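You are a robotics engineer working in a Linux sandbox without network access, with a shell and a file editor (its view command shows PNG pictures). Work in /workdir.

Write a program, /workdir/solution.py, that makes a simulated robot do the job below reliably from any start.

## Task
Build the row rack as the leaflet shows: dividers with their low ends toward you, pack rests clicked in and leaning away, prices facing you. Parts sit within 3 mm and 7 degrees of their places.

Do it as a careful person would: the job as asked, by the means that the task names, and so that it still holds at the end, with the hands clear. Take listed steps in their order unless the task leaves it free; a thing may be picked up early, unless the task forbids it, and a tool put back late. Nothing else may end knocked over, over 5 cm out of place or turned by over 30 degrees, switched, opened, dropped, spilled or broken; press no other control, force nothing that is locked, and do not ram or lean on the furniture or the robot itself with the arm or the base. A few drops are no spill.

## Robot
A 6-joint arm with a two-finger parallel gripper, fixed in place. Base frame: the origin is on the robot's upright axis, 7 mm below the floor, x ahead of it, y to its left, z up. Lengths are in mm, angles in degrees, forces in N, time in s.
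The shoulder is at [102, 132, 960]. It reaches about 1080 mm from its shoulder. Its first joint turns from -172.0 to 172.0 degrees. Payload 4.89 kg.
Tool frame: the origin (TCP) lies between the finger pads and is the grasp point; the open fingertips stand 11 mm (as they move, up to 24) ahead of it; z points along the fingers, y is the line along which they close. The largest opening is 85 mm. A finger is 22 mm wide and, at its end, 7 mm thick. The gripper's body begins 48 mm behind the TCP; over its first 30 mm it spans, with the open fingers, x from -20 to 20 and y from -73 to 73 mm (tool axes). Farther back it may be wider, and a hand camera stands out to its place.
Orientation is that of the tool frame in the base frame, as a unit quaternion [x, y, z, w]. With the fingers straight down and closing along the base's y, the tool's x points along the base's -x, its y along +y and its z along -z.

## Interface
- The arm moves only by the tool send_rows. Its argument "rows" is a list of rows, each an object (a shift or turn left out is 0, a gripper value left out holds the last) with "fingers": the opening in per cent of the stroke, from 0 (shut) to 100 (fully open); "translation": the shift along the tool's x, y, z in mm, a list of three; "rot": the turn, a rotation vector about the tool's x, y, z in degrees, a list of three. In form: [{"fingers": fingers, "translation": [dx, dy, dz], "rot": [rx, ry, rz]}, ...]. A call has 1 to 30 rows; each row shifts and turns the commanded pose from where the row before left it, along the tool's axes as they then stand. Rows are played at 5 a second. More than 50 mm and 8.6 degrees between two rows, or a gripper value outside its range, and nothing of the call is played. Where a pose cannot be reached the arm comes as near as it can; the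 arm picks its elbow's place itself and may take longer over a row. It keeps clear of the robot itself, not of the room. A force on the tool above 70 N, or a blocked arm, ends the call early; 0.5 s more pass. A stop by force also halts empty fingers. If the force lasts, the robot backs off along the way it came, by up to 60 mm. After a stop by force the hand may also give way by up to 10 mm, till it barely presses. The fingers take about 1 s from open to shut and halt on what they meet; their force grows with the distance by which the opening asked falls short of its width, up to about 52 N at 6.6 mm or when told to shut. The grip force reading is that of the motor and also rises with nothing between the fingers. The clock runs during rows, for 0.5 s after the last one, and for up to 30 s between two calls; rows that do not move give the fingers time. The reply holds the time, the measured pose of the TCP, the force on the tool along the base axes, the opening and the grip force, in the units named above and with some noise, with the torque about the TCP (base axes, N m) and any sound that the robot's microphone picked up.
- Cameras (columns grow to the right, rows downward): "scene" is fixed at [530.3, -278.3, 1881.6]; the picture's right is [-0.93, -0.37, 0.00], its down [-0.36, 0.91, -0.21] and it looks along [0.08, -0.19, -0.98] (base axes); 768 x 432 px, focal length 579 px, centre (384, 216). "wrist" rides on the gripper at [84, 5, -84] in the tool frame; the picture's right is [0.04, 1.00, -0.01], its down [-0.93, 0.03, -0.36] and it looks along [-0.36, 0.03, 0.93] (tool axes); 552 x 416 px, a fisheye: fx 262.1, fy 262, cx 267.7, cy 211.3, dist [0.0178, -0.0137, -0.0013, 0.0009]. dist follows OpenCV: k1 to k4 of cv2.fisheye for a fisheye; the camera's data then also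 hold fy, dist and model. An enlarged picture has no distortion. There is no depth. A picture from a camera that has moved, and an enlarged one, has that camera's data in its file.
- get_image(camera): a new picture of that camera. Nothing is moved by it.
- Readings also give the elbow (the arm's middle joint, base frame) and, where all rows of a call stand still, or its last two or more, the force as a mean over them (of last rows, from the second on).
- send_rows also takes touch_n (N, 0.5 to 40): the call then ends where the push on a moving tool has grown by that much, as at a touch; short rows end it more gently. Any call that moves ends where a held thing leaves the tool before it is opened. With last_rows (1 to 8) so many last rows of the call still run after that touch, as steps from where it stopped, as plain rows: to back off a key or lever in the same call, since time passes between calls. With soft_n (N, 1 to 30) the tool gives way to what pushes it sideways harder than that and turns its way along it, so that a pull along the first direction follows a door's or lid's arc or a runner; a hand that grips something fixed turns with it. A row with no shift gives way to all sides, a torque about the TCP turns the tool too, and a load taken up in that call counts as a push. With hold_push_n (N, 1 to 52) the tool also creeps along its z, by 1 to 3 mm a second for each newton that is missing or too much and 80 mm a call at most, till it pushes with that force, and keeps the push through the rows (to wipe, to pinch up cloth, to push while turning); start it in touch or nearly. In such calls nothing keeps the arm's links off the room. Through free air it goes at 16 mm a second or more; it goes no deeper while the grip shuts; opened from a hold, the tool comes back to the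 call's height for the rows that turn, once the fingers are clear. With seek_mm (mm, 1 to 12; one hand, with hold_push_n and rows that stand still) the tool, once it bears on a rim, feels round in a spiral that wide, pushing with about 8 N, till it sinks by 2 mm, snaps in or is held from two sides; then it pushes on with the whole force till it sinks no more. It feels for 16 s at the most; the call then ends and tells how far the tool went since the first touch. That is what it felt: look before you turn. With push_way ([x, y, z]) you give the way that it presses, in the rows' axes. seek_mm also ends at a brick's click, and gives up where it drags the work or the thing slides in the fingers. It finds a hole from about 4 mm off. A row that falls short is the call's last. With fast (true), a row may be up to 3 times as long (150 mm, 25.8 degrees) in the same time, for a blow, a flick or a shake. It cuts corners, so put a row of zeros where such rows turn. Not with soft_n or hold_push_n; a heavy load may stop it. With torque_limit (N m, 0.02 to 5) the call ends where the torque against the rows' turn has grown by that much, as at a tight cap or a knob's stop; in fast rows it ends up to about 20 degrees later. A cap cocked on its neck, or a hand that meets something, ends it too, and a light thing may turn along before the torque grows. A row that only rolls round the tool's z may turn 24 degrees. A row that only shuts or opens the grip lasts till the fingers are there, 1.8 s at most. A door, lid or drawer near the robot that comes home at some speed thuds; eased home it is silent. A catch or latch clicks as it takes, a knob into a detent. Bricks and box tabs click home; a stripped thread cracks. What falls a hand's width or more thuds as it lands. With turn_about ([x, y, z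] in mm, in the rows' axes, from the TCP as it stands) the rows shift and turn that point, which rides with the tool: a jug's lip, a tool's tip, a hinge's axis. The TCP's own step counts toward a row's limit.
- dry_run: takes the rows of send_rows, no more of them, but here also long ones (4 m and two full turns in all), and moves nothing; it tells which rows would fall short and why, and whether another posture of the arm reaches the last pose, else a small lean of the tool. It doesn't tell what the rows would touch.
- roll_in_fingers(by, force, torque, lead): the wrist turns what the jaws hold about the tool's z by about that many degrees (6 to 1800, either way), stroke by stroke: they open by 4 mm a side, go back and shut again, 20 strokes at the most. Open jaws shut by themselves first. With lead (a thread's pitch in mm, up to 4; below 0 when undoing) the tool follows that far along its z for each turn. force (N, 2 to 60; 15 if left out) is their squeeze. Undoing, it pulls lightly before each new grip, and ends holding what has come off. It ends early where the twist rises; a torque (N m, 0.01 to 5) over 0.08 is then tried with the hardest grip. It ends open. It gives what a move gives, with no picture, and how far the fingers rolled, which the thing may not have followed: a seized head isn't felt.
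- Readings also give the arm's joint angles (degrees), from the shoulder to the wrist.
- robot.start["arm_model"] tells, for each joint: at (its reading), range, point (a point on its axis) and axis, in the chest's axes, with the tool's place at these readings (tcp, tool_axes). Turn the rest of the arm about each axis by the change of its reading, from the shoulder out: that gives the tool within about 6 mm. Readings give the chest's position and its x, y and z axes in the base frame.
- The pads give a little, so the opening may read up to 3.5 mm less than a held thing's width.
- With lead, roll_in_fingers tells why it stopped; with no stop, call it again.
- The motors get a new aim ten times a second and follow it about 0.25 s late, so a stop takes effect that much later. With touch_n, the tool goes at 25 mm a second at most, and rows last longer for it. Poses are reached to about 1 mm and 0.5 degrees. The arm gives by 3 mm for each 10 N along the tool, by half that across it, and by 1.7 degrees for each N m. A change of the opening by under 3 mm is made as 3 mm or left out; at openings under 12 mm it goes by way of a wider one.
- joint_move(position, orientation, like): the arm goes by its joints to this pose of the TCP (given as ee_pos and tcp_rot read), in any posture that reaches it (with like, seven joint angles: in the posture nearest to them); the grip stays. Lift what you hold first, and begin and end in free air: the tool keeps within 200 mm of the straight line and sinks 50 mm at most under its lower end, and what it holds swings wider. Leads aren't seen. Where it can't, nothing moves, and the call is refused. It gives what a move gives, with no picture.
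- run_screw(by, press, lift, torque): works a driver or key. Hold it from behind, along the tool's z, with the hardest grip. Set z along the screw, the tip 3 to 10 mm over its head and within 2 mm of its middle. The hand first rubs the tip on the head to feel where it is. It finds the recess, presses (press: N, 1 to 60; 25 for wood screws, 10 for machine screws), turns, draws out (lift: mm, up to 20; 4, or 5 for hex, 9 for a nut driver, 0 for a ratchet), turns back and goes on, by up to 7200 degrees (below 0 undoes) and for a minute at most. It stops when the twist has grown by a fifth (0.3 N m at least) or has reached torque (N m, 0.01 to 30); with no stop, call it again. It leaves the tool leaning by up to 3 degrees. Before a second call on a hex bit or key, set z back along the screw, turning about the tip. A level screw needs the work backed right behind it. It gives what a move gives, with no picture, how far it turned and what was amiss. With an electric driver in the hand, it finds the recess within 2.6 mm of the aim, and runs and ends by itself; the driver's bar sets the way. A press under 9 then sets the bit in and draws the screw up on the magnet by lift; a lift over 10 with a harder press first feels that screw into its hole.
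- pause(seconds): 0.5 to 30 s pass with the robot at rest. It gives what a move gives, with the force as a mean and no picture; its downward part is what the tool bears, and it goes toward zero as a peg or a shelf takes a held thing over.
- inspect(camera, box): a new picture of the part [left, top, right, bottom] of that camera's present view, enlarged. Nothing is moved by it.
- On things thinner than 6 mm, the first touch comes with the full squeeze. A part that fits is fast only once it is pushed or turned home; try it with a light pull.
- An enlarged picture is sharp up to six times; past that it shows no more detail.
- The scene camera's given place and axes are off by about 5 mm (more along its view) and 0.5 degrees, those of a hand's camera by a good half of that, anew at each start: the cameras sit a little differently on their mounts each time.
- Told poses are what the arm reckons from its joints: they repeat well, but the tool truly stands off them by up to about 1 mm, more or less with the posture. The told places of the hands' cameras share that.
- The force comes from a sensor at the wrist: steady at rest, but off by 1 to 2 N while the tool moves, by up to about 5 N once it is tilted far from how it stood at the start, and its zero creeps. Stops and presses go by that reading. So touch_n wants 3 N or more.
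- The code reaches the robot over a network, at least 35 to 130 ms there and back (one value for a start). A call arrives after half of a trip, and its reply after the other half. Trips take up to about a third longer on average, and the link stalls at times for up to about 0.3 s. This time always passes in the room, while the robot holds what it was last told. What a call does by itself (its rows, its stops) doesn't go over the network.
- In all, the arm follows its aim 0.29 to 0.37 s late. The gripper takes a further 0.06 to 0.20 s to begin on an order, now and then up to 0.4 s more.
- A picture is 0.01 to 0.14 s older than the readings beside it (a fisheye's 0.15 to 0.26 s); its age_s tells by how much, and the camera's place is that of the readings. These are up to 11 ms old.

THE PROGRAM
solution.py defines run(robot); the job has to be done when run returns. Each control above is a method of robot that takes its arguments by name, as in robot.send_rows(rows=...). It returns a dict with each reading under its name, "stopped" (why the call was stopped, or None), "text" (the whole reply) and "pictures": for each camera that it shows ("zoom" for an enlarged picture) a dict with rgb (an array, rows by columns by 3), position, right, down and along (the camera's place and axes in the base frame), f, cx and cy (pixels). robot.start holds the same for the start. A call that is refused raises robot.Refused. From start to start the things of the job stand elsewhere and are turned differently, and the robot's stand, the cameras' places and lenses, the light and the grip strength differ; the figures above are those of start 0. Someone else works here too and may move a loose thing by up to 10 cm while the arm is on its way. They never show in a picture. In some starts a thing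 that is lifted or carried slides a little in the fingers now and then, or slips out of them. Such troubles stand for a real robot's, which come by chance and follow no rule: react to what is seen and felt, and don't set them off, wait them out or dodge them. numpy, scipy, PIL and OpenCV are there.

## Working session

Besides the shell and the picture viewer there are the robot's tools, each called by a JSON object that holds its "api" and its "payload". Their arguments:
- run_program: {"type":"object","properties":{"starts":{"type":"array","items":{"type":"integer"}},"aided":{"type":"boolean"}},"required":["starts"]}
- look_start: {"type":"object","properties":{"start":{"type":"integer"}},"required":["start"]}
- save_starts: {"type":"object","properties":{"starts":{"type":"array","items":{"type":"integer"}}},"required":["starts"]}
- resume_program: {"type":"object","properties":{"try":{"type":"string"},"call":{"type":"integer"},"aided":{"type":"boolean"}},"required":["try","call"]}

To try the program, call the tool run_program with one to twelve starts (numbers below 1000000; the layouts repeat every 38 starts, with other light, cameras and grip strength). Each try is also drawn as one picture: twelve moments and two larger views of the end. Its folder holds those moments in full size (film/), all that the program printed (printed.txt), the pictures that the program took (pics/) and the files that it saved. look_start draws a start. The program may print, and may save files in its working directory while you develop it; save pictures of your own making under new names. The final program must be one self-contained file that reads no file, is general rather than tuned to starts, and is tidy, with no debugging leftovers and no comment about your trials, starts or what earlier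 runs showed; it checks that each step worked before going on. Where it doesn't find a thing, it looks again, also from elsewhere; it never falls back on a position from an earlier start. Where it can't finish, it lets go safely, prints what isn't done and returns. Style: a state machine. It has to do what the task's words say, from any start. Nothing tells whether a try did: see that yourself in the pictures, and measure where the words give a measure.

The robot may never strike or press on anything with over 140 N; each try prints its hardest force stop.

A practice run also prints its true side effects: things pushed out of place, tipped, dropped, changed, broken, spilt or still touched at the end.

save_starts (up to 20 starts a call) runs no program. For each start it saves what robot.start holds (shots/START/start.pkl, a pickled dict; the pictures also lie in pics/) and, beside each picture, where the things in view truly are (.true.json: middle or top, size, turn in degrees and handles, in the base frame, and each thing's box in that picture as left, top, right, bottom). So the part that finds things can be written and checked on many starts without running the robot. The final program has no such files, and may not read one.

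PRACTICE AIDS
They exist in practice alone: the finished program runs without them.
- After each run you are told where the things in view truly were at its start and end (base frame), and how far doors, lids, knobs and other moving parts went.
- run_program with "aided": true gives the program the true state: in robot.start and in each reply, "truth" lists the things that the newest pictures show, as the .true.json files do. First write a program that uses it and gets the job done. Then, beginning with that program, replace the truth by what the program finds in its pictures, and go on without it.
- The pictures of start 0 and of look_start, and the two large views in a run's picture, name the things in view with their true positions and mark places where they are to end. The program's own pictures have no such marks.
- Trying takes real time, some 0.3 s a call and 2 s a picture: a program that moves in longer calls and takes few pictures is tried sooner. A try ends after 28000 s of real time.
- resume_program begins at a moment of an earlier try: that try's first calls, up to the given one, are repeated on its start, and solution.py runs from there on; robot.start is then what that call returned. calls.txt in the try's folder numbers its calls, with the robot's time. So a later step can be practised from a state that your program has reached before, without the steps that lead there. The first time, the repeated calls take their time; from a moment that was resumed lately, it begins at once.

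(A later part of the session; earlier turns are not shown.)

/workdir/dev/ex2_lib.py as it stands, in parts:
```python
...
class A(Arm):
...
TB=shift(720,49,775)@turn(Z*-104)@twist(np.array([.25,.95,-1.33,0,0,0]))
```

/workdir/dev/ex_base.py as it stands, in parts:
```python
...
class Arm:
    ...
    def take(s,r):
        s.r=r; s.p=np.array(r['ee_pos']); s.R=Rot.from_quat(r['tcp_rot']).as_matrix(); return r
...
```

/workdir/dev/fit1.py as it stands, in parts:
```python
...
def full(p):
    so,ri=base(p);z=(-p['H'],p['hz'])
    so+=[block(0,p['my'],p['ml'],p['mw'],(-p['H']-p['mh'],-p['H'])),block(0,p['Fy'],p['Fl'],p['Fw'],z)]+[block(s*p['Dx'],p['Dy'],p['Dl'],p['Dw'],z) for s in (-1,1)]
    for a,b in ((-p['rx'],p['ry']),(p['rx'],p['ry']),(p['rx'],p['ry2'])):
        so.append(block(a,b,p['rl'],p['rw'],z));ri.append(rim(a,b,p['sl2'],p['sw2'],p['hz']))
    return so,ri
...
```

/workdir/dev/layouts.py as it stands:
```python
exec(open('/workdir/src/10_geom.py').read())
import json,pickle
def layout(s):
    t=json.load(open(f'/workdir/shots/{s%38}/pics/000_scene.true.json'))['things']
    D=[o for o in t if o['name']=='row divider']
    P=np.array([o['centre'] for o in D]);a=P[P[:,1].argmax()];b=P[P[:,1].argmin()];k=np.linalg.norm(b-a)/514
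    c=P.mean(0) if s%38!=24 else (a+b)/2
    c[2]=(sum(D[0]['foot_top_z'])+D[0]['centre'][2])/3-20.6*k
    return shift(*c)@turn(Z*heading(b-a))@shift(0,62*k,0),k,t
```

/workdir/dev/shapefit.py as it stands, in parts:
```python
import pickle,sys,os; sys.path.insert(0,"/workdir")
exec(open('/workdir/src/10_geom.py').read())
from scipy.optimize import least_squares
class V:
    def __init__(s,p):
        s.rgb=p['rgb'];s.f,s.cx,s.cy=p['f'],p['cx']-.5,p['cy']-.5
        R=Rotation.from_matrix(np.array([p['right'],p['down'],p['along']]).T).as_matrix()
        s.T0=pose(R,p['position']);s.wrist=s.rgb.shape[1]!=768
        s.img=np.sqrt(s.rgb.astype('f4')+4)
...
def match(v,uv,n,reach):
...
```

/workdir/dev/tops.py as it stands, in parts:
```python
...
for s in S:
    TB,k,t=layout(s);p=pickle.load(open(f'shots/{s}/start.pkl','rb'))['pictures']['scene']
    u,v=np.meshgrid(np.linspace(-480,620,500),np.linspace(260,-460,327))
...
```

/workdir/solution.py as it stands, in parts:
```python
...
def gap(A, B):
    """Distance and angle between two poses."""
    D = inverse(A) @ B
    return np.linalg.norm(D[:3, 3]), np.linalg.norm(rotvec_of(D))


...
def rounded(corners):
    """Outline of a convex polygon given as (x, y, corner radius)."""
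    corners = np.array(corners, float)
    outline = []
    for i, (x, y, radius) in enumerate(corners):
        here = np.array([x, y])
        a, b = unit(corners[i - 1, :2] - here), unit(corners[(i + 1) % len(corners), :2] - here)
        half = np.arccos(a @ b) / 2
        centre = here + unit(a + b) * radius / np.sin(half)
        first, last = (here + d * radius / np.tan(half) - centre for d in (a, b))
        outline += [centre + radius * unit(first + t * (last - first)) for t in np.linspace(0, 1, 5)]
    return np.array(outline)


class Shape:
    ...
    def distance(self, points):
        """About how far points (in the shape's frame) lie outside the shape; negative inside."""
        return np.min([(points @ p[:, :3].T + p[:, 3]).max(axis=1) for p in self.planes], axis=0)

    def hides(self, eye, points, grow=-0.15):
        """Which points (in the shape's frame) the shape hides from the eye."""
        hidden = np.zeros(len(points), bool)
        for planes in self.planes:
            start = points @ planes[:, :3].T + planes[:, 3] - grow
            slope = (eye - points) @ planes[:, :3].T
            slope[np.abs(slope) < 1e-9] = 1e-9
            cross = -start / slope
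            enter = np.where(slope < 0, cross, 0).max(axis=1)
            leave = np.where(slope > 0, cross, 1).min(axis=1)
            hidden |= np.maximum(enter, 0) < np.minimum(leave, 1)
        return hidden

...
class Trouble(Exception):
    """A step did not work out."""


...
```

View /tmp/a.png

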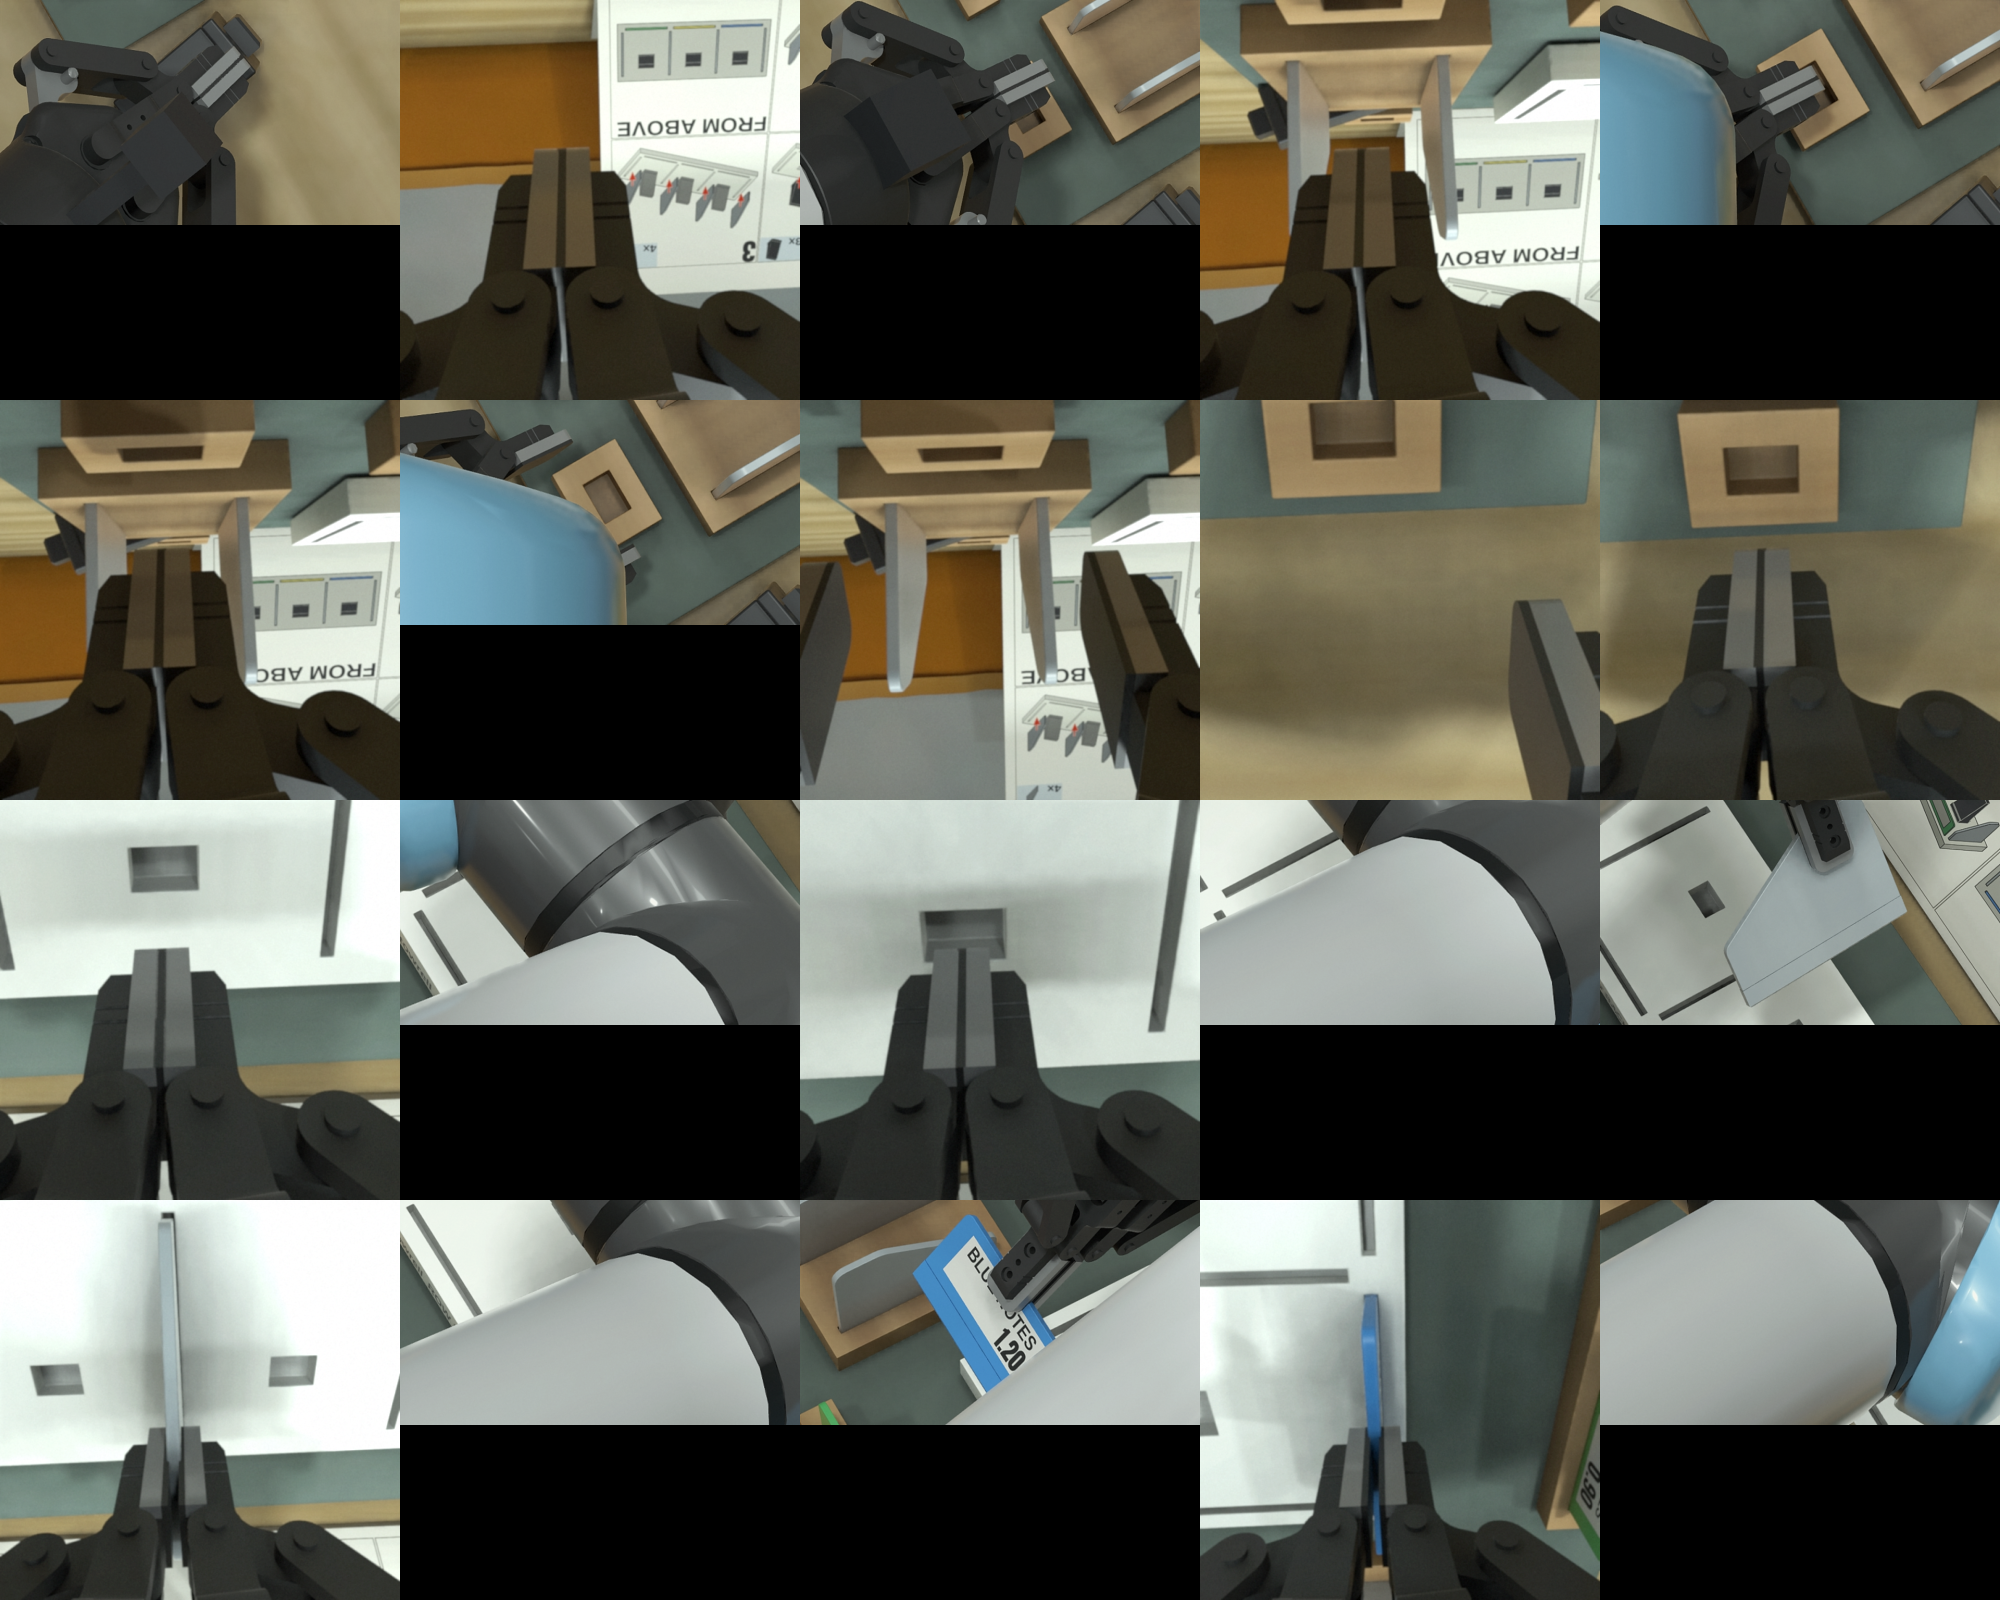

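```bash
cd /workdir && cp src/10_geom.py dev/geom_old.py && sed -i "s#src/10_geom.py#dev/geom_old.py#" dev/shapefit.py && cp src/20_arm.py dev/arm_old.py && cat > src/10_geom.py <<'EOF'
import functools
import itertools

import cv2
import numpy as np
from scipy import ndimage
from scipy.spatial import ConvexHull
from scipy.spatial.transform import Rotation

X, Y, Z = np.eye(3)


class Trouble(Exception):
    """A step did not work out."""


class Dropped(Trouble):
    """The part is no longer between the fingers."""


# --------------------------------------------------------------------------- poses (4 x 4, mm and degrees)

def unit(v):
    v = np.asarray(v, float)
    return v / np.maximum(np.linalg.norm(v, axis=-1, keepdims=True), 1e-9)


def dot(a, b):
    return (a * b).sum(axis=-1)


def ramp(value, zero, one):
    return np.clip((value - zero) / (one - zero), 0, 1)


def pose(rotation=None, position=(0, 0, 0)):
    T = np.eye(4)
    if rotation is not None:
        T[:3, :3] = rotation
    T[:3, 3] = position
    return T


def frame(x, z, position=(0, 0, 0)):
    return pose(np.column_stack([x, np.cross(z, x), z]), position)


def shift(x=0.0, y=0.0, z=0.0):
    return pose(None, (x, y, z))


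def turn(rotvec):
    return pose(cv2.Rodrigues(np.radians(np.asarray(rotvec, float)))[0])


def rotvec_of(T):
    return Rotation.from_matrix(T[:3, :3]).as_rotvec(degrees=True)


def twist(six):
    """The pose made of a shift (first three values) and a rotation vector (next three)."""
    return shift(*six[:3]) @ turn(six[3:6])


def inverse(T):
    return np.linalg.inv(T)


def apply(T, points):
    """Points moved by one pose, or by each of a stack of poses."""
    moved = np.asarray(points, float) @ np.swapaxes(T[..., :3, :3], -1, -2)
    return moved + (T[:, None, :3, 3] if T.ndim == 3 and moved.ndim == 3 else T[..., :3, 3])


def gap(A, B):
    """Distance and angle between two poses."""
    D = inverse(A) @ B
    return np.linalg.norm(D[:3, 3]), np.degrees(np.arccos(np.clip((np.trace(D) - 2) / 2, -1, 1)))


def blend(A, B, share):
    T = A @ turn(share * rotvec_of(inverse(A) @ B))
    T[:3, 3] = A[:3, 3] + share * (B[:3, 3] - A[:3, 3])
    return T


def heading(v):
    return np.degrees(np.arctan2(v[1], v[0]))


def angle_between(a, b):
    return np.degrees(np.arccos(np.clip(dot(unit(a), unit(b)), -1, 1)))


def grid(x, y, z):
    return np.array(list(itertools.product(x, y, z)), float)


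def disc(radius, step):
    """Level offsets within a radius."""
    steps = np.arange(-(radius // step), radius // step + 1) * step
    offsets = grid(steps, steps, [0])
    return offsets[np.linalg.norm(offsets, axis=1) <= radius]


# --------------------------------------------------------------------------- shapes

def block(cx, cy, length, width, z):
    return grid((cx - length / 2, cx + length / 2), (cy - width / 2, cy + width / 2), z)


def rim(cx, cy, length, width, z):
    return block(cx, cy, length, width, (z,))[[0, 1, 3, 2]]


def rounded(corners):
    """Outline of a convex polygon given as (x, y, corner radius)."""
    corners = np.array(corners, float)
    outline = []
    for i, (x, y, radius) in enumerate(corners):
        here = np.array([x, y])
        a, b = unit(corners[i - 1, :2] - here), unit(corners[(i + 1) % len(corners), :2] - here)
        half = np.arccos(a @ b) / 2
        centre = here + unit(a + b) * radius / np.sin(half)
        first, last = (here + d * radius / np.tan(half) - centre for d in (a, b))
        outline += [centre + radius * unit(first + t * (last - first)) for t in np.linspace(0, 1, 5 if radius else 1)]
    return np.array(outline)


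class Shape:
    """Convex solids with holes in their tops, and points along the edges that a camera can make out."""

    def __init__(self, solids, rims=(), spacing=3.0, scale=1.0):
        self.solids = [scale * np.asarray(solid, float) for solid in solids]
        self.rims = [scale * loop for loop in rims]
        self.corners = np.vstack(self.solids)
        self.middle = (self.corners.min(axis=0) + self.corners.max(axis=0)) / 2
        self.radius = np.linalg.norm(self.corners - self.middle, axis=1).max()
        self.planes, edges = [], []
        for solid in self.solids:
            hull = ConvexHull(solid)
            self.planes.append(np.unique(hull.equations.round(5), axis=0))
            for i, j in ((i, j) for i, row in enumerate(hull.neighbors) for j in row if j > i):
                first, second = hull.equations[i, :3], hull.equations[j, :3]
                if first @ second < 0.9999:
                    a, b = np.intersect1d(hull.simplices[i], hull.simplices[j])
                    edges.append((solid[a], solid[b], first, second))
        for loop in self.rims:
            edges += [(a, b, Z, unit(np.cross(b - a, Z))) for a, b in zip(loop, np.roll(loop, -1, axis=0))]
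        rows = []
        for a, b, first, second in edges:
            count = int(round(np.linalg.norm(b - a) / spacing))
            rows += [(a + (b - a) * (i + 0.5) / count, unit(b - a), first, second) for i in range(count)]
        self.points, self.tangents, self.side_a, self.side_b = (np.array(column) for column in zip(*rows))
        self.sharp = dot(self.side_a, self.side_b) < 0.85
        self.on_top = np.maximum(self.side_a[:, 2], self.side_b[:, 2]) > 0.999

    def distance(self, points):
        """About how far points (in the shape's frame) lie outside the shape; negative inside."""
        return np.min([(points @ p[:, :3].T + p[:, 3]).max(axis=-1) for p in self.planes], axis=0)

    def hides(self, eye, points, grow=-0.15):
        """Which points (in the shape's frame) the shape hides from the eye."""
        hidden = False
        for planes in self.planes:
            start = points @ planes[:, :3].T + planes[:, 3] - grow
            slope = (eye - points) @ planes[:, :3].T + 1e-9
            cross = -start / slope
            enter = np.where(slope < 0, cross, 0).max(axis=-1)
            leave = np.where(slope > 0, cross, 1).min(axis=-1)
            hidden = hidden | (np.maximum(enter, 0) < np.minimum(leave, 1))
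        return hidden

    def salience(self, eye):
        """How well each edge point shows from the eye: 1 on an outline, less on a crease, 0 if hidden."""
        sight = unit(eye - self.points)
        a, b = dot(sight, self.side_a), dot(sight, self.side_b)
        shown = (np.maximum(a, b) > 0) & ~self.hides(eye, self.points)
        return shown * np.where(np.minimum(a, b) < 0, 1.0, 0.4 * self.sharp)


class Thing:
    """A shape at a pose."""

    def __init__(self, shape, T):
        self.shape, self.T = shape, T

    @property
    def middle(self):
        return apply(self.T, self.shape.middle)

    def hides(self, eye, points, grow=0.3):
        eye, points = (apply(inverse(self.T), p) for p in (eye, points))
        near = np.linalg.norm(np.cross(unit(points - eye), self.shape.middle - eye), axis=-1) < self.shape.radius + grow
        if near.any():
            near[near] = self.shape.hides(eye, points[near], grow)
        return near
EOF
cat > src/20_arm.py <<'EOF'


# --------------------------------------------------------------------------- the arm and the hand

STROKE = 85.0                 # largest opening of the fingers
ROW_MM, ROW_DEG = 40.0, 7.5   # longest step of one row
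LINK_RADIUS = 62.0            # spheres of this size wrap the forearm and the wrist
STILL = {"translation": [0, 0, 0]}


class Kinematics:
    """Closed-form kinematics of the six-joint arm, elbow up, for stacks of poses; lengths from the arm model."""

    def __init__(self, start):
        model = start["arm_model"]
        points = np.delete(np.array(model["point"], float), 2, axis=0) + start["chest position"]
        axes = unit(np.delete(np.array(model["axis"], float), 2, axis=0))
        tcp = np.array(model["tcp"]) + start["chest position"]
        self.origin = points[0]
        self.upper, self.fore = (np.linalg.norm(np.cross(points[i + 1] - points[i], axes[1])) for i in (1, 2))
        self.side = (points[4] - self.origin) @ axes[1]
        self.link = abs((tcp - points[4]) @ axes[4])
        self.tool = (tcp - points[4]) @ axes[5]
        self.low, self.high = np.delete(np.array(model["range"], float), 2, axis=0).T + [[2.5], [-2.5]]
        self.low[[2, 4]], self.high[4] = (14.0, 18.0), 162.0   # clear of the stretched elbow and wrist

    @staticmethod
    def _axes(q1, pitch):
        out = np.cos(q1)[:, None] * X + np.sin(q1)[:, None] * Y
        return out, np.cross(Z, out), out * np.cos(pitch)[:, None] - Z * np.sin(pitch)[:, None]

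    def _links(self, q):
        q1, q2, q3, q4 = np.radians(q[:, :4]).T
        out, across, link = self._axes(q1, q2 + q3 - q4)
        elbow = self.origin + self.upper * (out * np.sin(q2)[:, None] + Z * np.cos(q2)[:, None])
        wrist = elbow + self.fore * (out * np.sin(q2 + q3)[:, None] + Z * np.cos(q2 + q3)[:, None])
        return elbow, wrist, across, link

    def forward(self, q):
        _, wrist, across, link = self._links(q)
        q5, q6 = np.radians(q[:, 4:]).T[..., None]
        z = across * np.cos(q5) - np.cross(link, across) * np.sin(q5)
        x = -link * np.cos(q6) - np.cross(z, link) * np.sin(q6)
        tcp = wrist + self.side * across + self.link * link + self.tool * z
        return np.array([frame(*row) for row in zip(x, z, tcp)])

    def solve(self, poses):
        """Joint angles for tool poses, and the degrees left to the nearest limit (negative: out of reach)."""
        x, y, z, tcp = np.moveaxis(poses[:, :3], 2, 0)
        centre = tcp - self.tool * z - self.origin
        radius = np.maximum(np.hypot(centre[:, 0], centre[:, 1]), self.side)
        q1 = np.arctan2(centre[:, 1], centre[:, 0]) - np.arcsin(self.side / radius)
        pitch = np.arctan2(-z[:, 0] * np.cos(q1) - z[:, 1] * np.sin(q1), -z[:, 2])
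        out, across, link = self._axes(q1, pitch)
        far, up = dot(centre - self.link * link, out), (centre - self.link * link)[:, 2]
        bend = np.clip((far ** 2 + up ** 2 - self.upper ** 2 - self.fore ** 2) / (2 * self.upper * self.fore), -1, 1)
        q3 = np.arccos(bend)
        q2 = np.arctan2(far, up) - np.arctan2(self.fore * np.sin(q3), self.upper + self.fore * bend)
        q5, q6 = np.arccos(np.clip(dot(z, across), -1, 1)), np.arctan2(dot(y, link), -dot(x, link))
        q = np.degrees(np.column_stack([q1, q2, q3, q2 + q3 - pitch, q5, q6]))
        off_stand = np.minimum(far - 140, np.maximum(up + 103, far - 300)) / 3   # the wrist clears the robot's stand
        return q, np.minimum(np.minimum(q - self.low, self.high - q).min(axis=1), off_stand)

    def spheres(self, q):
        """Centres of the spheres along the forearm and the wrist."""
        elbow, wrist, across, link = self._links(q)
        centres = [elbow + t * (wrist - elbow) for t in np.linspace(0, 1, 7)]
        centres += [wrist + 0.5 * self.side * across]
        centres += [wrist + self.side * across + t * self.link * link for t in (0, 0.5, 1)]
        return np.stack(centres, axis=1)


def tip_ahead(opening):
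    """How far the fingertips stand ahead of the TCP."""
    return np.sqrt(57.15 ** 2 - (opening / 2 - 5.3) ** 2) - 32.6


class Hand:
    """The gripper's outline in the tool frame, with the fingers anywhere between two openings."""

    def __init__(self, camera, narrow, wide):
        def fingers(profile):
            return [[(s * x, side * (opening / 2 + y), tip_ahead(opening) - back)
                     for opening in (narrow, wide) for x, y, back in profile for s in (-1, 1)] for side in (-1, 1)]

        pads = fingers([(11, 0, 0), (11, 7, 0), (11, 0, 38), (11, 7, 38)])
        backs = fingers([(7.5, 7, 5), (7.5, 13, 11), (7.5, 7, 50), (7.5, 31, 45), (7.5, 33, 52)])
        links = fingers([(19.5, 0, 41), (19.5, 5, 37), (19.5, 13, 38), (13.5, 32, 45), (19.5, 0, 52)])
        links = [np.vstack([link, grid((-19.5, 19.5), (side * 8, side * 68), [-85])])
                 for link, side in zip(links, (-1, 1))]
        ring = np.radians(np.arange(0, 360, 22.5))
        body = [[(r * np.cos(a), r * np.sin(a), z) for a in ring for r, z in ((43, -80), (43, -190), (46, -290))],
                np.vstack([block(0, 0, 60, 50, [-48]), block(0, 0, 86, 70, [-56, -80])]),
                grid((-55, -30), (-14, 14), (-115, -74)),
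                grid((30, camera[0] + 24), (camera[1] - 17, camera[1] + 17), (camera[2] - 30, camera[2] + 9))]
        self.shape = Shape(pads + backs + links + body, spacing=50)
        near, far = Shape(pads + backs, spacing=4), Shape(links + body, spacing=14)
        self.finger_points, self.body_points = (np.vstack([s.points, s.corners]) for s in (near, far))


class Arm:
    """Sends the tool along poses and keeps the newest readings."""

    def __init__(self, robot):
        self.robot = robot
        self.kinematics = Kinematics(robot.start)
        self.read(robot.start)
        self.aim, self.doubt = self.tool, 0.0   # the commanded pose, and how little it is to be trusted
        self.camera = inverse(self.tool) @ camera_pose(robot.start["pictures"]["wrist"])
        self._hand = functools.lru_cache(None)(functools.partial(Hand, self.camera[:3, 3]))

    def hand(self, narrow, wide=None):
        return self._hand(round(narrow), round(narrow if wide is None else wide))

    def read(self, reply):
        self.tool = pose(Rotation.from_quat(reply["tcp_rot"]).as_matrix(), reply["ee_pos"])
        self.joints = np.delete(np.array(reply["joint angles"], float), 2)
        self.force = np.array(reply.get("mean force", reply["force"]), float)
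        self.opening = reply["opening"]
        self.stopped = reply.get("stopped") or ""
        self.heard = str(reply.get("heard", ""))

    def send(self, rows, **options):
        try:
            reply = self.robot.send_rows(rows=rows, **options)
        except self.robot.Refused as refusal:
            raise Trouble(f"a move was refused ({refusal})") from refusal
        self.read(reply)
        if self.stopped or "hold_push_n" in options or "out of reach" in reply["text"]:
            self.aim, self.doubt = self.tool, 1.0
        if "left the tool" in self.stopped:
            raise Dropped("the part slipped out of the fingers")
        if "out of reach" in reply["text"]:
            raise Trouble("the arm fell short of its aim")
        if self.stopped and not options:
            raise Trouble(f"the arm was {self.stopped}")

    def follow(self, poses, opening=None, settle=2, **options):
        """Passes through the poses, one row each, and tells whether a touch ended the move."""
        rows = []
        for before, after in zip([self.aim, *poses], poses):
            step = inverse(before) @ after
            rows.append({"translation": step[:3, 3].tolist(), "rot": rotvec_of(step).tolist()})
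        if opening is not None:
            rows[0]["fingers"] = 100 * min(opening / STROKE, 1.0)
        rows += [STILL] * settle
        for i in range(0, len(rows), 30):
            self.send(rows[i:i + 30], **options)
            if self.stopped:
                return True
            self.aim = poses[:i + 30][-1]
        return False

    def steps(self, start, end, mm=ROW_MM):
        distance, angle = gap(start, end)
        count = int(max(distance / mm, angle / ROW_DEG)) + 1
        return [blend(start, end, (i + 1) / count) for i in range(count)]

    def line(self, T, mm=15.0, **options):
        return self.follow(self.steps(self.aim, T, mm), **options)

    def settle_aim(self):
        """In free air the tool stands where it is commanded, so its readings correct a doubtful aim."""
        self.aim = blend(self.aim, self.tool, self.doubt)
        self.doubt /= 1 + self.doubt

    def grip(self, opening):
        self.send([{"fingers": 100 * min(opening / STROKE, 1.0)}])
EOF
cat > src/30_vision.py <<'EOF'


# --------------------------------------------------------------------------- pictures

BINS = 8          # edge directions that the coarse search tells apart
BORDER = 120      # cells of padding round an evidence map
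UNSEEN = 0.3      # evidence granted to an edge that no picture shows


def camera_pose(picture):
    axes = np.column_stack([picture["right"], picture["down"], picture["along"]])
    return pose(Rotation.from_matrix(axes).as_matrix(), picture["position"])


def sample(image, uv):
    """The image's values at a table of sub-pixel places."""
    uv = uv.astype(np.float32)
    return cv2.remap(image, uv[..., 0], uv[..., 1], cv2.INTER_LINEAR, borderMode=cv2.BORDER_REPLICATE)


class View:
    """A picture without distortion, its camera, and what of the robot stands in its way."""

    def __init__(self, picture, mount, arm):
        self.rgb = np.asarray(picture["rgb"], np.float32)
        self.tone = np.sqrt(self.rgb + 4)
        self.size = np.array(self.rgb.shape[1::-1])
        self.f, self.centre = picture["f"], np.array([picture["cx"], picture["cy"]]) - 0.5
        self.told, self.mount = camera_pose(picture), mount
        self.hand = Thing(arm.hand(arm.opening).shape, arm.tool)
        self.spheres = arm.kinematics.spheres(arm.joints[None])[0]

    @property
    def camera(self):
        return self.told @ twist(self.mount)

    @property
    def eye(self):
        return self.camera[:3, 3]

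    def project(self, points, camera=None):
        seen = apply(inverse(self.camera if camera is None else camera), points)
        return self.f * seen[..., :2] / np.maximum(seen[..., 2:], 1) + self.centre

    def rays(self, uv):
        return np.insert((uv - self.centre) / self.f, 2, 1, axis=-1) @ self.camera[:3, :3].T

    def magnification(self, point):
        """Pixels to a millimetre at a point."""
        return self.f / max(apply(inverse(self.camera), point)[2], 0.5 * np.linalg.norm(point - self.eye))

    def shows(self, points, others=()):
        """Which points lie in the picture with neither the robot nor other things before them."""
        uv, eye = self.project(points), self.eye
        shown = np.all((uv > 3) & (uv < self.size - 4), axis=-1)
        points = points[shown]
        clear = ~self.hand.hides(eye, points, grow=1.0)
        along = unit(points - eye) @ (self.spheres - eye).T
        beside = dot(self.spheres - eye, self.spheres - eye) - along ** 2
        clear &= ~np.any((along > 0) & (beside < LINK_RADIUS ** 2), axis=-1)
        for thing in others:
            clear &= ~thing.hides(eye, points)
        shown[shown] = clear
        return shown

    def colours(self, points):
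        return sample(self.rgb, self.project(points)[None])[0]

    def evidence(self, likeness, cell):
        """Coarse maps (0 to 255) of the edges in each direction, and last of a likeness, in cells of some pixels."""
        def shrink(image):
            image = cv2.GaussianBlur(image, (0, 0), max(0.45 * cell, 0.6))
            size = tuple(np.ceil(self.size / cell).astype(int).tolist())
            return cv2.warpAffine(image, np.eye(2, 3) / cell, size, borderMode=cv2.BORDER_REPLICATE)

        tone = shrink(self.tone)
        gx, gy = (cv2.Sobel(tone, cv2.CV_32F, *order) / 4 for order in ((1, 0), (0, 1)))
        xx, xy, yy = dot(gx, gx), dot(gx, gy), dot(gy, gy)
        strength = np.sqrt(np.hypot(xx - yy, 2 * xy))
        strength = np.maximum(strength - 0.75 * cv2.GaussianBlur(strength, (0, 0), 1.5), 0)
        strength = strength / (strength + 0.45)
        direction = np.arctan2(2 * xy, xx - yy) / 2
        maps = [strength * np.cos(direction - np.pi * b / BINS) ** 8 for b in range(BINS)]
        maps = [np.maximum(m, 0.7 * cv2.dilate(m, None)) for m in maps] + [likeness(shrink(self.rgb))]
        maps = np.pad(maps, ((0, 0), (BORDER, BORDER), (BORDER, BORDER)), constant_values=UNSEEN)
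        return (255 * maps).astype(np.uint8)

    def edges_near(self, uv, normals, reach, darkening):
        """Offsets (pixels) and strengths of the best edges along the normals; some have to darken that way."""
        step = max(1.0, reach / 12)
        tone = cv2.GaussianBlur(self.tone, (0, 0), 0.8 * step)
        offsets = np.arange(-int(reach / step) - 2, int(reach / step) + 3) * step
        line = uv[:, None] + normals[:, None] * offsets[:, None]
        profile = sum(sample(tone, line + aside * normals[:, None, ::-1] * (1, -1)) for aside in (-2.5, 0, 2.5)) / 3
        slope = profile[:, 2:] - profile[:, :-2]
        strength = np.linalg.norm(slope, axis=2)
        left, mid, right = strength[:, :-2], strength[:, 1:-1], strength[:, 2:]
        peak = (mid >= left) & (mid >= right) & ~(darkening[:, None] & (slope[:, 1:-1].sum(axis=2) > 0))
        best = (peak * np.sqrt(mid) * np.exp(-(offsets[2:-2] / reach) ** 2)).argmax(axis=1)
        left, mid, right, peak = (a[np.arange(len(best)), best] for a in (left, mid, right, peak))
        between = np.clip(0.5 * (left - right) / np.minimum(left - 2 * mid + right, -1e-6), -1, 1)
        return offsets[2:-2][best] + step * between, mid * peak


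class Eyes:
    """Takes enlarged pictures of places, and keeps how each camera is found to sit on its mount."""

    def __init__(self, robot, arm):
        self.robot, self.arm = robot, arm
        self.lenses = robot.start["pictures"]
        self.mounts = {"wrist": np.zeros(6), "scene": np.zeros(6)}

    @property
    def scene_camera(self):
        return camera_pose(self.lenses["scene"]) @ twist(self.mounts["scene"])

    def pixels(self, camera, points):
        """Where points fall in a camera's whole picture, and that picture's size."""
        lens = self.lenses[camera]
        seen = apply(inverse(self.scene_camera if camera == "scene" else self.arm.tool @ self.arm.camera), points)
        angle = np.minimum(np.arctan2(np.linalg.norm(seen[..., :2], axis=-1), seen[..., 2]), 0.9)
        radius = np.tan(angle) if camera == "scene" else angle
        uv = lens["f"] * unit(seen[..., :2]) * radius[..., None] + (lens["cx"], lens["cy"])
        return uv, np.array(np.shape(lens["rgb"])[1::-1])

    def whole_scene(self):
        return View(self.robot.get_image(camera="scene")["pictures"]["scene"], self.mounts["scene"], self.arm)

    def zoom(self, camera, points, margin=10.0):
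        """An enlarged picture that holds the points with some millimetres around them."""
        around = np.reshape(points, (-1, 1, 3)) + margin * np.vstack([np.eye(3), -np.eye(3)])
        uv, size = self.pixels(camera, around.reshape(-1, 3))
        low, high = np.clip(uv.min(axis=0), 0, size), np.clip(uv.max(axis=0), 0, size)
        widest = size if camera == "scene" else np.full(2, 0.9 * size.min())
        half = widest / 2 * np.clip(((high - low) / widest).max(), 0.17, 1)
        centre = np.clip((low + high) / 2, half, size - half)
        box = np.round([*(centre - half), *(centre + half)]).astype(int).tolist()
        return View(self.robot.inspect(camera=camera, box=box)["pictures"]["zoom"], self.mounts[camera], self.arm)


# --------------------------------------------------------------------------- matching shapes to pictures

def outline_in(view, shape, T, others, camera=None):
    """The edge points of a shape that a view shows: their numbers, weights, pixels and outward normals."""
    weights = shape.salience(apply(inverse(T), view.eye))
    points = apply(T, shape.points)
    chosen = np.flatnonzero(weights)
    chosen = chosen[view.shows(points[chosen], others)]
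    uv, along, out = (view.project(points[chosen] + d[chosen] @ T[:3, :3].T, camera)
                      for d in (0 * points, shape.tangents, (shape.side_a + shape.side_b) * (1, 1, 0)))
    normals = unit(along - uv)[:, ::-1] * (1, -1)
    return chosen, weights[chosen], uv, normals * np.where(dot(normals, out - uv) < 0, -1, 1)[:, None]


def fit(views, shape, model, sigma, reaches, others=(), white=False):
    """Fits unknowns x with the spreads sigma to the edges seen; model(x) gives the shape's and the cameras' poses.

    Edges are looked for within each of the reaches (mm) in turn. A white shape's top outshines what borders it.
    """
    sigma = np.asarray(sigma, float)
    x = np.zeros(len(sigma))
    for reach in reaches:
        T, cameras = model(x)
        matches = []
        for i, view in enumerate(views):
            chosen, weights, uv, normals = outline_in(view, shape, T, others, cameras[i])
            if len(chosen):
                zoom = view.magnification(apply(T, shape.points[chosen].mean(axis=0)))
                offsets, strength = view.edges_near(uv, normals, max(2.5, reach * zoom), shape.on_top[chosen] & white)
                weights = np.where(shape.on_top[chosen], 1.0, 0.2) if white else weights
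                matches.append((i, shape.points[chosen], uv + normals * offsets[:, None], normals / max(zoom, 2.0),
                                weights * ramp(strength, 0.1, 0.5)))
        if not matches:
            break

        def misses(values):
            placed, seen_from = model(values)
            return np.concatenate([dot(views[j].project(apply(placed, points), seen_from[j]) - found, across)
                                   for j, points, found, across, _ in matches])

        trust = np.concatenate([match[-1] for match in matches])
        miss = misses(x)
        slopes = np.column_stack([(misses(x + 1e-3 * axis) - miss) / 1e-3 for axis in np.eye(len(x))])
        for _ in range(4):
            weighted = slopes.T * (2 * trust / (1 + (miss / (0.7 * reach)) ** 2) ** 2)
            step = np.linalg.solve(weighted @ slopes + np.diag(sigma ** -2), weighted @ miss + x / sigma ** 2)
            x, miss = x - step, miss - slopes @ step
    return x


def refine(views, shape, T, sigma, reaches, others=(), white=False):
    """The pose near T that fits the pictures; sigma is the freedom along and about the shape's own axes."""
    cameras = [view.camera for view in views]

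    def model(x):
        return T @ shift(*shape.middle) @ twist(x) @ shift(*-shape.middle), cameras

    return model(fit(views, shape, model, sigma, reaches, others, white))[0]


def support(views, shape, T, others=(), white=False):
    """The share of a shape's visible edges that the pictures bear out."""
    found, expected = 0.0, 5.0
    for view in views:
        chosen, weights, uv, normals = outline_in(view, shape, T, others)
        if len(chosen):
            slack = max(1.0, 0.5 * view.magnification(apply(T, shape.points[chosen].mean(axis=0))))
            offsets, strength = view.edges_near(uv, normals, 3 * slack, shape.on_top[chosen] & white)
            found += weights @ (ramp(np.abs(offsets), 1.6 * slack, 0.8 * slack) * ramp(strength, 0.15, 0.45))
            expected += weights.sum()
    return found / expected


def search(views, shape, likeness, poses, offsets, cell, others=(), keep=6, count=72):
    """Tries each pose at each offset against coarse edge and colour maps; gives the best that differ."""
    poses = np.asarray(poses)
    middles = apply(poses, shape.middle)
    middle = middles.mean(axis=0)
    inner = shape.points[np.linspace(0, len(shape.points) - 1, count // 3).astype(int)]
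    inner = apply(poses, 0.6 * inner + 0.4 * shape.points.mean(axis=0))
    tangents = shape.tangents @ np.swapaxes(poses[:, :3, :3], 1, 2)
    points, rows = apply(poses, shape.points), np.arange(len(poses))[:, None]
    counted = np.full((len(poses), len(offsets)), count / 3, np.float32)
    total = 255 * UNSEEN * counted
    for view in views:
        uv = view.project(middle + offsets)
        inside = np.flatnonzero(np.all((uv > 0) & (uv < view.size), axis=1))
        if not len(inside):
            continue
        focus = middle + offsets[inside].mean(axis=0)
        pixels = max(cell * view.magnification(focus), 0.8)
        maps = view.evidence(likeness, pixels)
        stride = np.array([1, maps.shape[2]])
        tiles = np.round((middle + offsets[inside] - focus) / min(0.18 * np.linalg.norm(focus - view.eye), 100 * cell))
        for tile in np.unique(tiles, axis=0):
            members = inside[np.all(tiles == tile, axis=1)]
            here = offsets[members].mean(axis=0)
            salience = shape.salience(apply(inverse(poses), view.eye - here)[:, None]).cumsum(axis=1)
            chosen = np.array([np.searchsorted(row, (np.arange(count) + 0.5) / count * row[-1]) for row in salience])
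            probes = np.concatenate([points[rows, chosen], inner], axis=1) + here
            at = view.project(probes)
            along = view.project(probes[:, :count] + tangents[rows, chosen]) - at[:, :count]
            layer = np.full(at.shape[:2], BINS)
            layer[:, :count] = np.round(np.arctan2(along[..., 0], -along[..., 1]) * BINS / np.pi) % BINS
            cells = layer * maps[0].size + np.round(at / pixels + BORDER).astype(int) @ stride
            moves = np.round((uv[members] - view.project(middle + here)) / pixels).astype(int) @ stride
            for i, shown in enumerate(view.shows(probes, others)):
                total[i, members] += maps.take(cells[i, shown, None] + moves, mode="clip").sum(axis=0, dtype=np.uint16)
                counted[i, members] += shown.sum()
    scores, best = total / counted / 255, []
    while len(best) < keep and scores.max() > 0:
        i, j = np.unravel_index(scores.argmax(), scores.shape)
        best.append((float(scores[i, j]), shift(*offsets[j]) @ poses[i]))
        turned = np.abs(poses[:, :3, :3] - poses[i, :3, :3]).max(axis=(1, 2))
        scores[np.ix_(turned < 0.3, np.linalg.norm(offsets - offsets[j], axis=1) < 4 * cell)] = 0
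    return best
EOF
```

```text
(no output)
```

View /workdir/runs/016_start42/film.png

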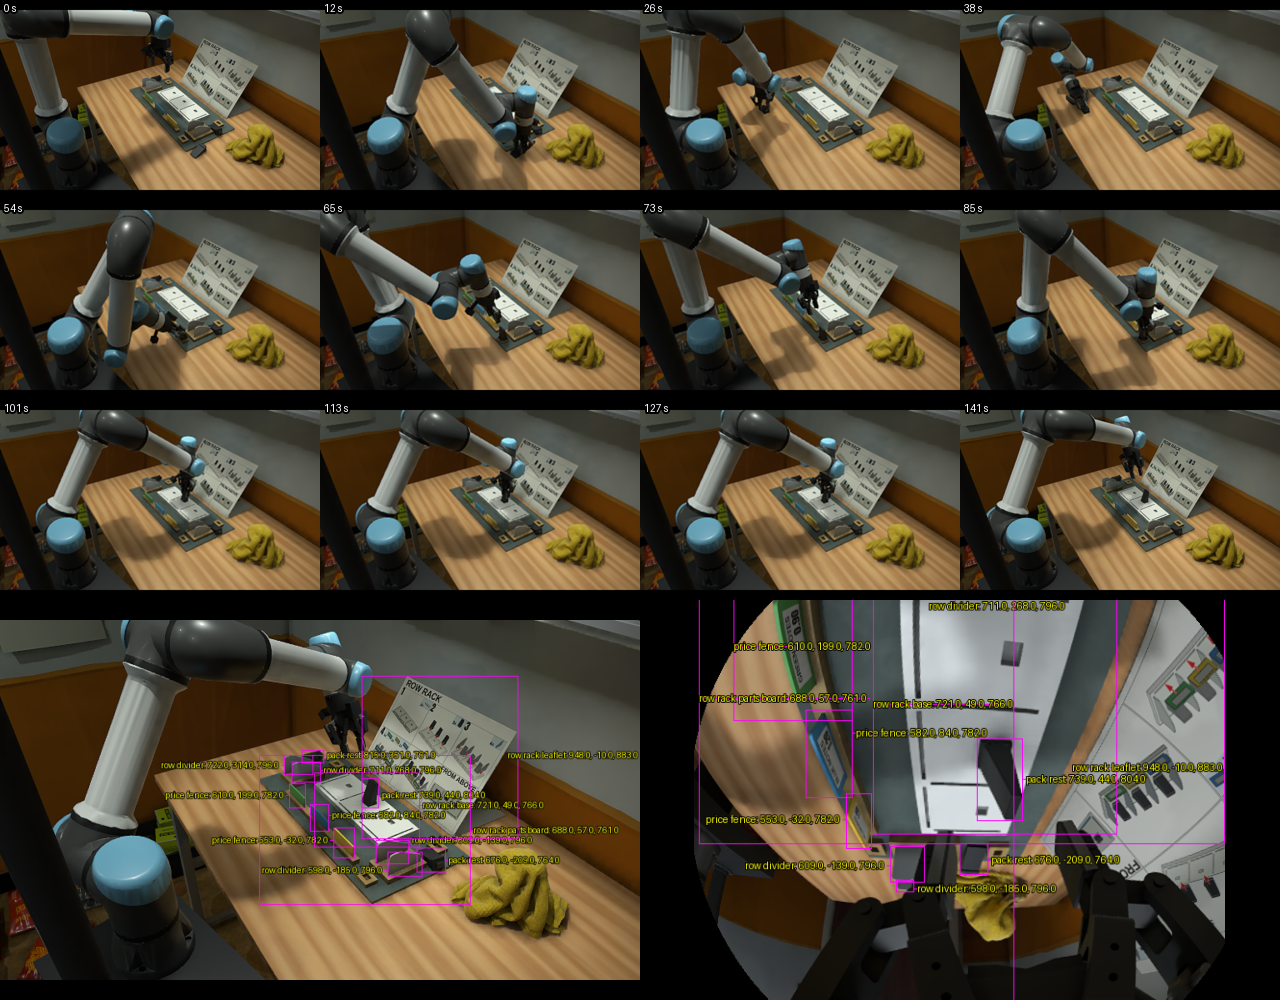

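```bash
cd /workdir && python - <<'EOF'
import pickle,json,os
for f in ('10_geom','20_arm','30_vision'): exec(open(f'src/{f}.py').read())
exec(open('dev/layouts.py').read().split('\n',1)[1])
np.set_printoptions(suppress=True,precision=0)
for s in range(38000,38038):
    if s==38024: continue
    st=pickle.load(open(f'shots/{s}/start.pkl','rb'));K=Kinematics(st);TB,k,t=layout(s);I=inverse(TB)
    T=pose(Rotation.from_quat(st["tcp_rot"]).as_matrix(), st["ee_pos"])
    q,m=K.solve(T[None]);c=I@camera_pose(st['pictures']['scene'])
    print(s,'%.3f'%k,'J1',apply(I,K.origin),'tcp',apply(I,T[:3,3]),'cam',c[:3,3],'aim',(c[:3,3]-c[:3,2]*c[2,3]/c[2,2])[:2],'d %.0f'%(-c[2,3]/c[2,2]),'f',st['pictures']['scene']['f'],'z %.0f'%TB[2,3],'%.1f'%gap(K.forward(q)[0],T)[0])
print(K.__dict__,q,st['joint angles'],{k:v for k,v in st['pictures']['wrist'].items() if k!='rgb'})
EOF
```

```text
38000 0.987 J1 [ 158. -818.  187.] tcp [ 376. -257.  255.] cam [ 222. -329. 1041.] aim [-39. -91.] d 1099 f 555.6 z 773 0.0
38001 1.023 J1 [ 189. -635.  189.] tcp [-191. -338.  313.] cam [ -46. -307. 1046.] aim [  9. -17.] d 1087 f 593.5 z 771 0.0
38002 0.970 J1 [ 289. -747.  194.] tcp [  10. -362.  286.] cam [ -29. -304. 1016.] aim [  53. -107.] d 1038 f 453.2 z 766 0.0
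38003 1.045 J1 [ 184. -705.  199.] tcp [  75. -288.  265.] cam [-317. -312.  978.] aim [-23. -73.] d 1049 f 513.2 z 761 0.0
38004 1.000 J1 [ 207. -629.  185.] tcp [-272. -380.  230.] cam [  17. -267. 1022.] aim [-45. -99.] d 1037 f 526.8 z 775 0.0
38005 0.977 J1 [  36. -680.  200.] tcp [ 239. -311.  267.] cam [-132. -407.  980.] aim [ -8. -80.] d 1041 f 537.3 z 760 0.0
38006 0.971 J1 [  64. -782.  192.] tcp [ 126. -316.  328.] cam [ 224. -440. 1305.] aim [-29. -78.] d 1377 f 593.5 z 768 0.0
38007 1.016 J1 [ 136. -695.  190.] tcp [ -21. -153.  300.] cam [ 732. -297.  691.] aim [-50. -76.] d 1067 f 506.8 z 770 0.0
38008 0.995 J1 [ 186. -656.  197.] tcp [  63. -169.  277.] cam [-311. -257.  961.] aim [ 14. -92.] d 1028 f 509.7 z 763 0.0
38009 1.034 J1 [ 295. -794.  189.] tcp [ 106. -332.  224.] cam [  29. -468. 1427.] aim [114. -98.] d 1477 f 593.5 z 771 0.0
38010 1.005 J1 [  54. -729.  196.] tcp [ 257. -202.  323.] cam [ -62. -474.  985.] aim [ -2. -76.] d 1064 f 587.4 z 764 0.0
38011 1.004 J1 [  34. -810.  198.] tcp [-253. -306.  259.] cam [  12. -476. 1039.] aim [ 20. -75.] d 1114 f 593.5 z 762 0.0
38012 1.037 J1 [  17. -781.  195.] tcp [ 320. -454.  291.] cam [  37. -504. 1403.] aim [  6. -84.] d 1465 f 593.5 z 765 0.0
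38013 1.046 J1 [  98. -655.  188.] tcp [  91. -140.  317.] cam [-113. -482. 1374.] aim [-40. -81.] d 1433 f 593.5 z 772 0.0
38014 1.018 J1 [ 174. -623.  195.] tcp [-185. -364.  234.] cam [-137. -293. 1027.] aim [ -13. -118.] d 1049 f 497.5 z 765 0.0
38015 1.019 J1 [ 246. -618.  201.] tcp [ -52. -196.  291.] cam [ 643. -386.  741.] aim [  10. -138.] d 1006 f 500.4 z 759 0.0
38016 0.986 J1 [  72. -785.  190.] tcp [-147. -342.  238.] cam [-205. -408.  985.] aim [  2. -83.] d 1057 f 556.8 z 770 0.0
38017 1.038 J1 [  60. -623.  195.] tcp [-268. -248.  252.] cam [ 695. -296.  618.] aim [-72. -70.] d 1011 f 485.4 z 766 0.0
38018 0.991 J1 [ 129. -736.  197.] tcp [  66. -335.  330.] cam [ -34. -464. 1388.] aim [  0. -82.] d 1440 f 593.5 z 763 0.0
38019 0.988 J1 [  48. -654.  192.] tcp [-137. -185.  302.] cam [  93. -273. 1016.] aim [ 33. -70.] d 1038 f 547.1 z 768 0.0
38020 1.032 J1 [ 185. -823.  202.] tcp [ -97. -403.  278.] cam [-260. -302.  974.] aim [   6. -127.] d 1025 f 484.7 z 758 0.0
38021 0.987 J1 [  43. -791.  188.] tcp [ 358. -396.  310.] cam [ 619. -305.  817.] aim [ -40. -112.] d 1067 f 475.5 z 772 0.0
38022 0.991 J1 [ 157. -689.  195.] tcp [229. -98. 243.] cam [-143. -333. 1012.] aim [ -7. -91.] d 1049 f 527.3 z 765 0.0
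38023 0.986 J1 [ 295. -655.  185.] tcp [ 167. -116.  304.] cam [  37. -334. 1081.] aim [  64. -110.] d 1105 f 571.2 z 775 0.0
38025 0.998 J1 [ 193. -702.  195.] tcp [ -50. -263.  316.] cam [ 561. -436.  785.] aim [ -30. -104.] d 1037 f 463.7 z 765 0.0
38026 1.000 J1 [  49. -804.  188.] tcp [ -86. -408.  298.] cam [ 274. -295. 1014.] aim [ -14. -118.] d 1069 f 474.7 z 772 0.0
38027 1.001 J1 [ 214. -630.  202.] tcp [-230. -346.  310.] cam [-194. -281.  944.] aim [ 67. -80.] d 1000 f 593.5 z 758 0.0
38028 0.993 J1 [ 208. -624.  204.] tcp [   2. -223.  270.] cam [ -24. -325. 1014.] aim [ -27. -108.] d 1037 f 560.4 z 756 0.0
38029 0.995 J1 [   8. -671.  199.] tcp [  -7. -257.  314.] cam [  13. -285. 1033.] aim [-52. -90.] d 1054 f 537.6 z 761 0.0
38030 1.036 J1 [ 226. -643.  196.] tcp [  74. -130.  290.] cam [-229. -321.  956.] aim [ 50. -97.] d 1021 f 428.5 z 764 0.0
38031 0.999 J1 [ 195. -616.  200.] tcp [ -97. -221.  307.] cam [ -17. -261.  976.] aim [ -19. -134.] d 985 f 503.4 z 760 0.0
38032 0.974 J1 [ 165. -672.  201.] tcp [-315. -394.  303.] cam [-188. -272. 1003.] aim [ -27. -118.] d 1028 f 518.5 z 759 0.0
38033 0.979 J1 [ 147. -770.  204.] tcp [ 366. -337.  242.] cam [ 289. -337. 1017.] aim [ -15. -117.] d 1084 f 493.4 z 756 0.0
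38034 1.020 J1 [  15. -668.  188.] tcp [ -38. -128.  271.] cam [ 580. -272.  776.] aim [  -6. -119.] d 985 f 552.3 z 772 0.0
38035 0.979 J1 [ 121. -695.  194.] tcp [ 332. -213.  277.] cam [-685. -483. 1102.] aim [ 96. -57.] d 1417 f 593.5 z 766 0.0
38036 0.983 J1 [ 178. -729.  197.] tcp [ 308. -129.  311.] cam [-143. -289. 1015.] aim [ -2. -98.] d 1043 f 501.2 z 763 0.0
38037 0.979 J1 [ 153. -752.  191.] tcp [  40. -193.  223.] cam [-119. -486. 1335.] aim [-21. -74.] d 1401 f 593.5 z 769 0.0
{'origin': array([ 60.,   0., 960.]), 'upper': np.float64(425.0341272996167), 'fore': np.float64(391.9365363816455), 'side': np.float64(133.9387675822838), 'link': np.float64(99.98190220089096), 'tool': np.float64(242.05831579416954), 'low': array([-168.,  -92.,   14.,  -64.,   18., -172.]), 'high': array([168., 110., 162., 270., 162., 172.])} [[-42.  12.  99. 111.  90. -42.]] [-42.4, 12.0, 0.0, 99.2, 111.2, 90.0, -42.4] {'position': array([ 476., -271., 1078.]), 'right': array([-0.,  1.,  0.]), 'down': array([ 1., -0.,  0.]), 'along': array([ 0.,  0., -1.]), 'f': 270.7, 'cx': 282.2, 'cy': 203.1, 'fy': 270.5, 'dist': array([ 0., -0., -0.,  0.]), 'model': 'fisheye', 'age_s': 0.204}
```

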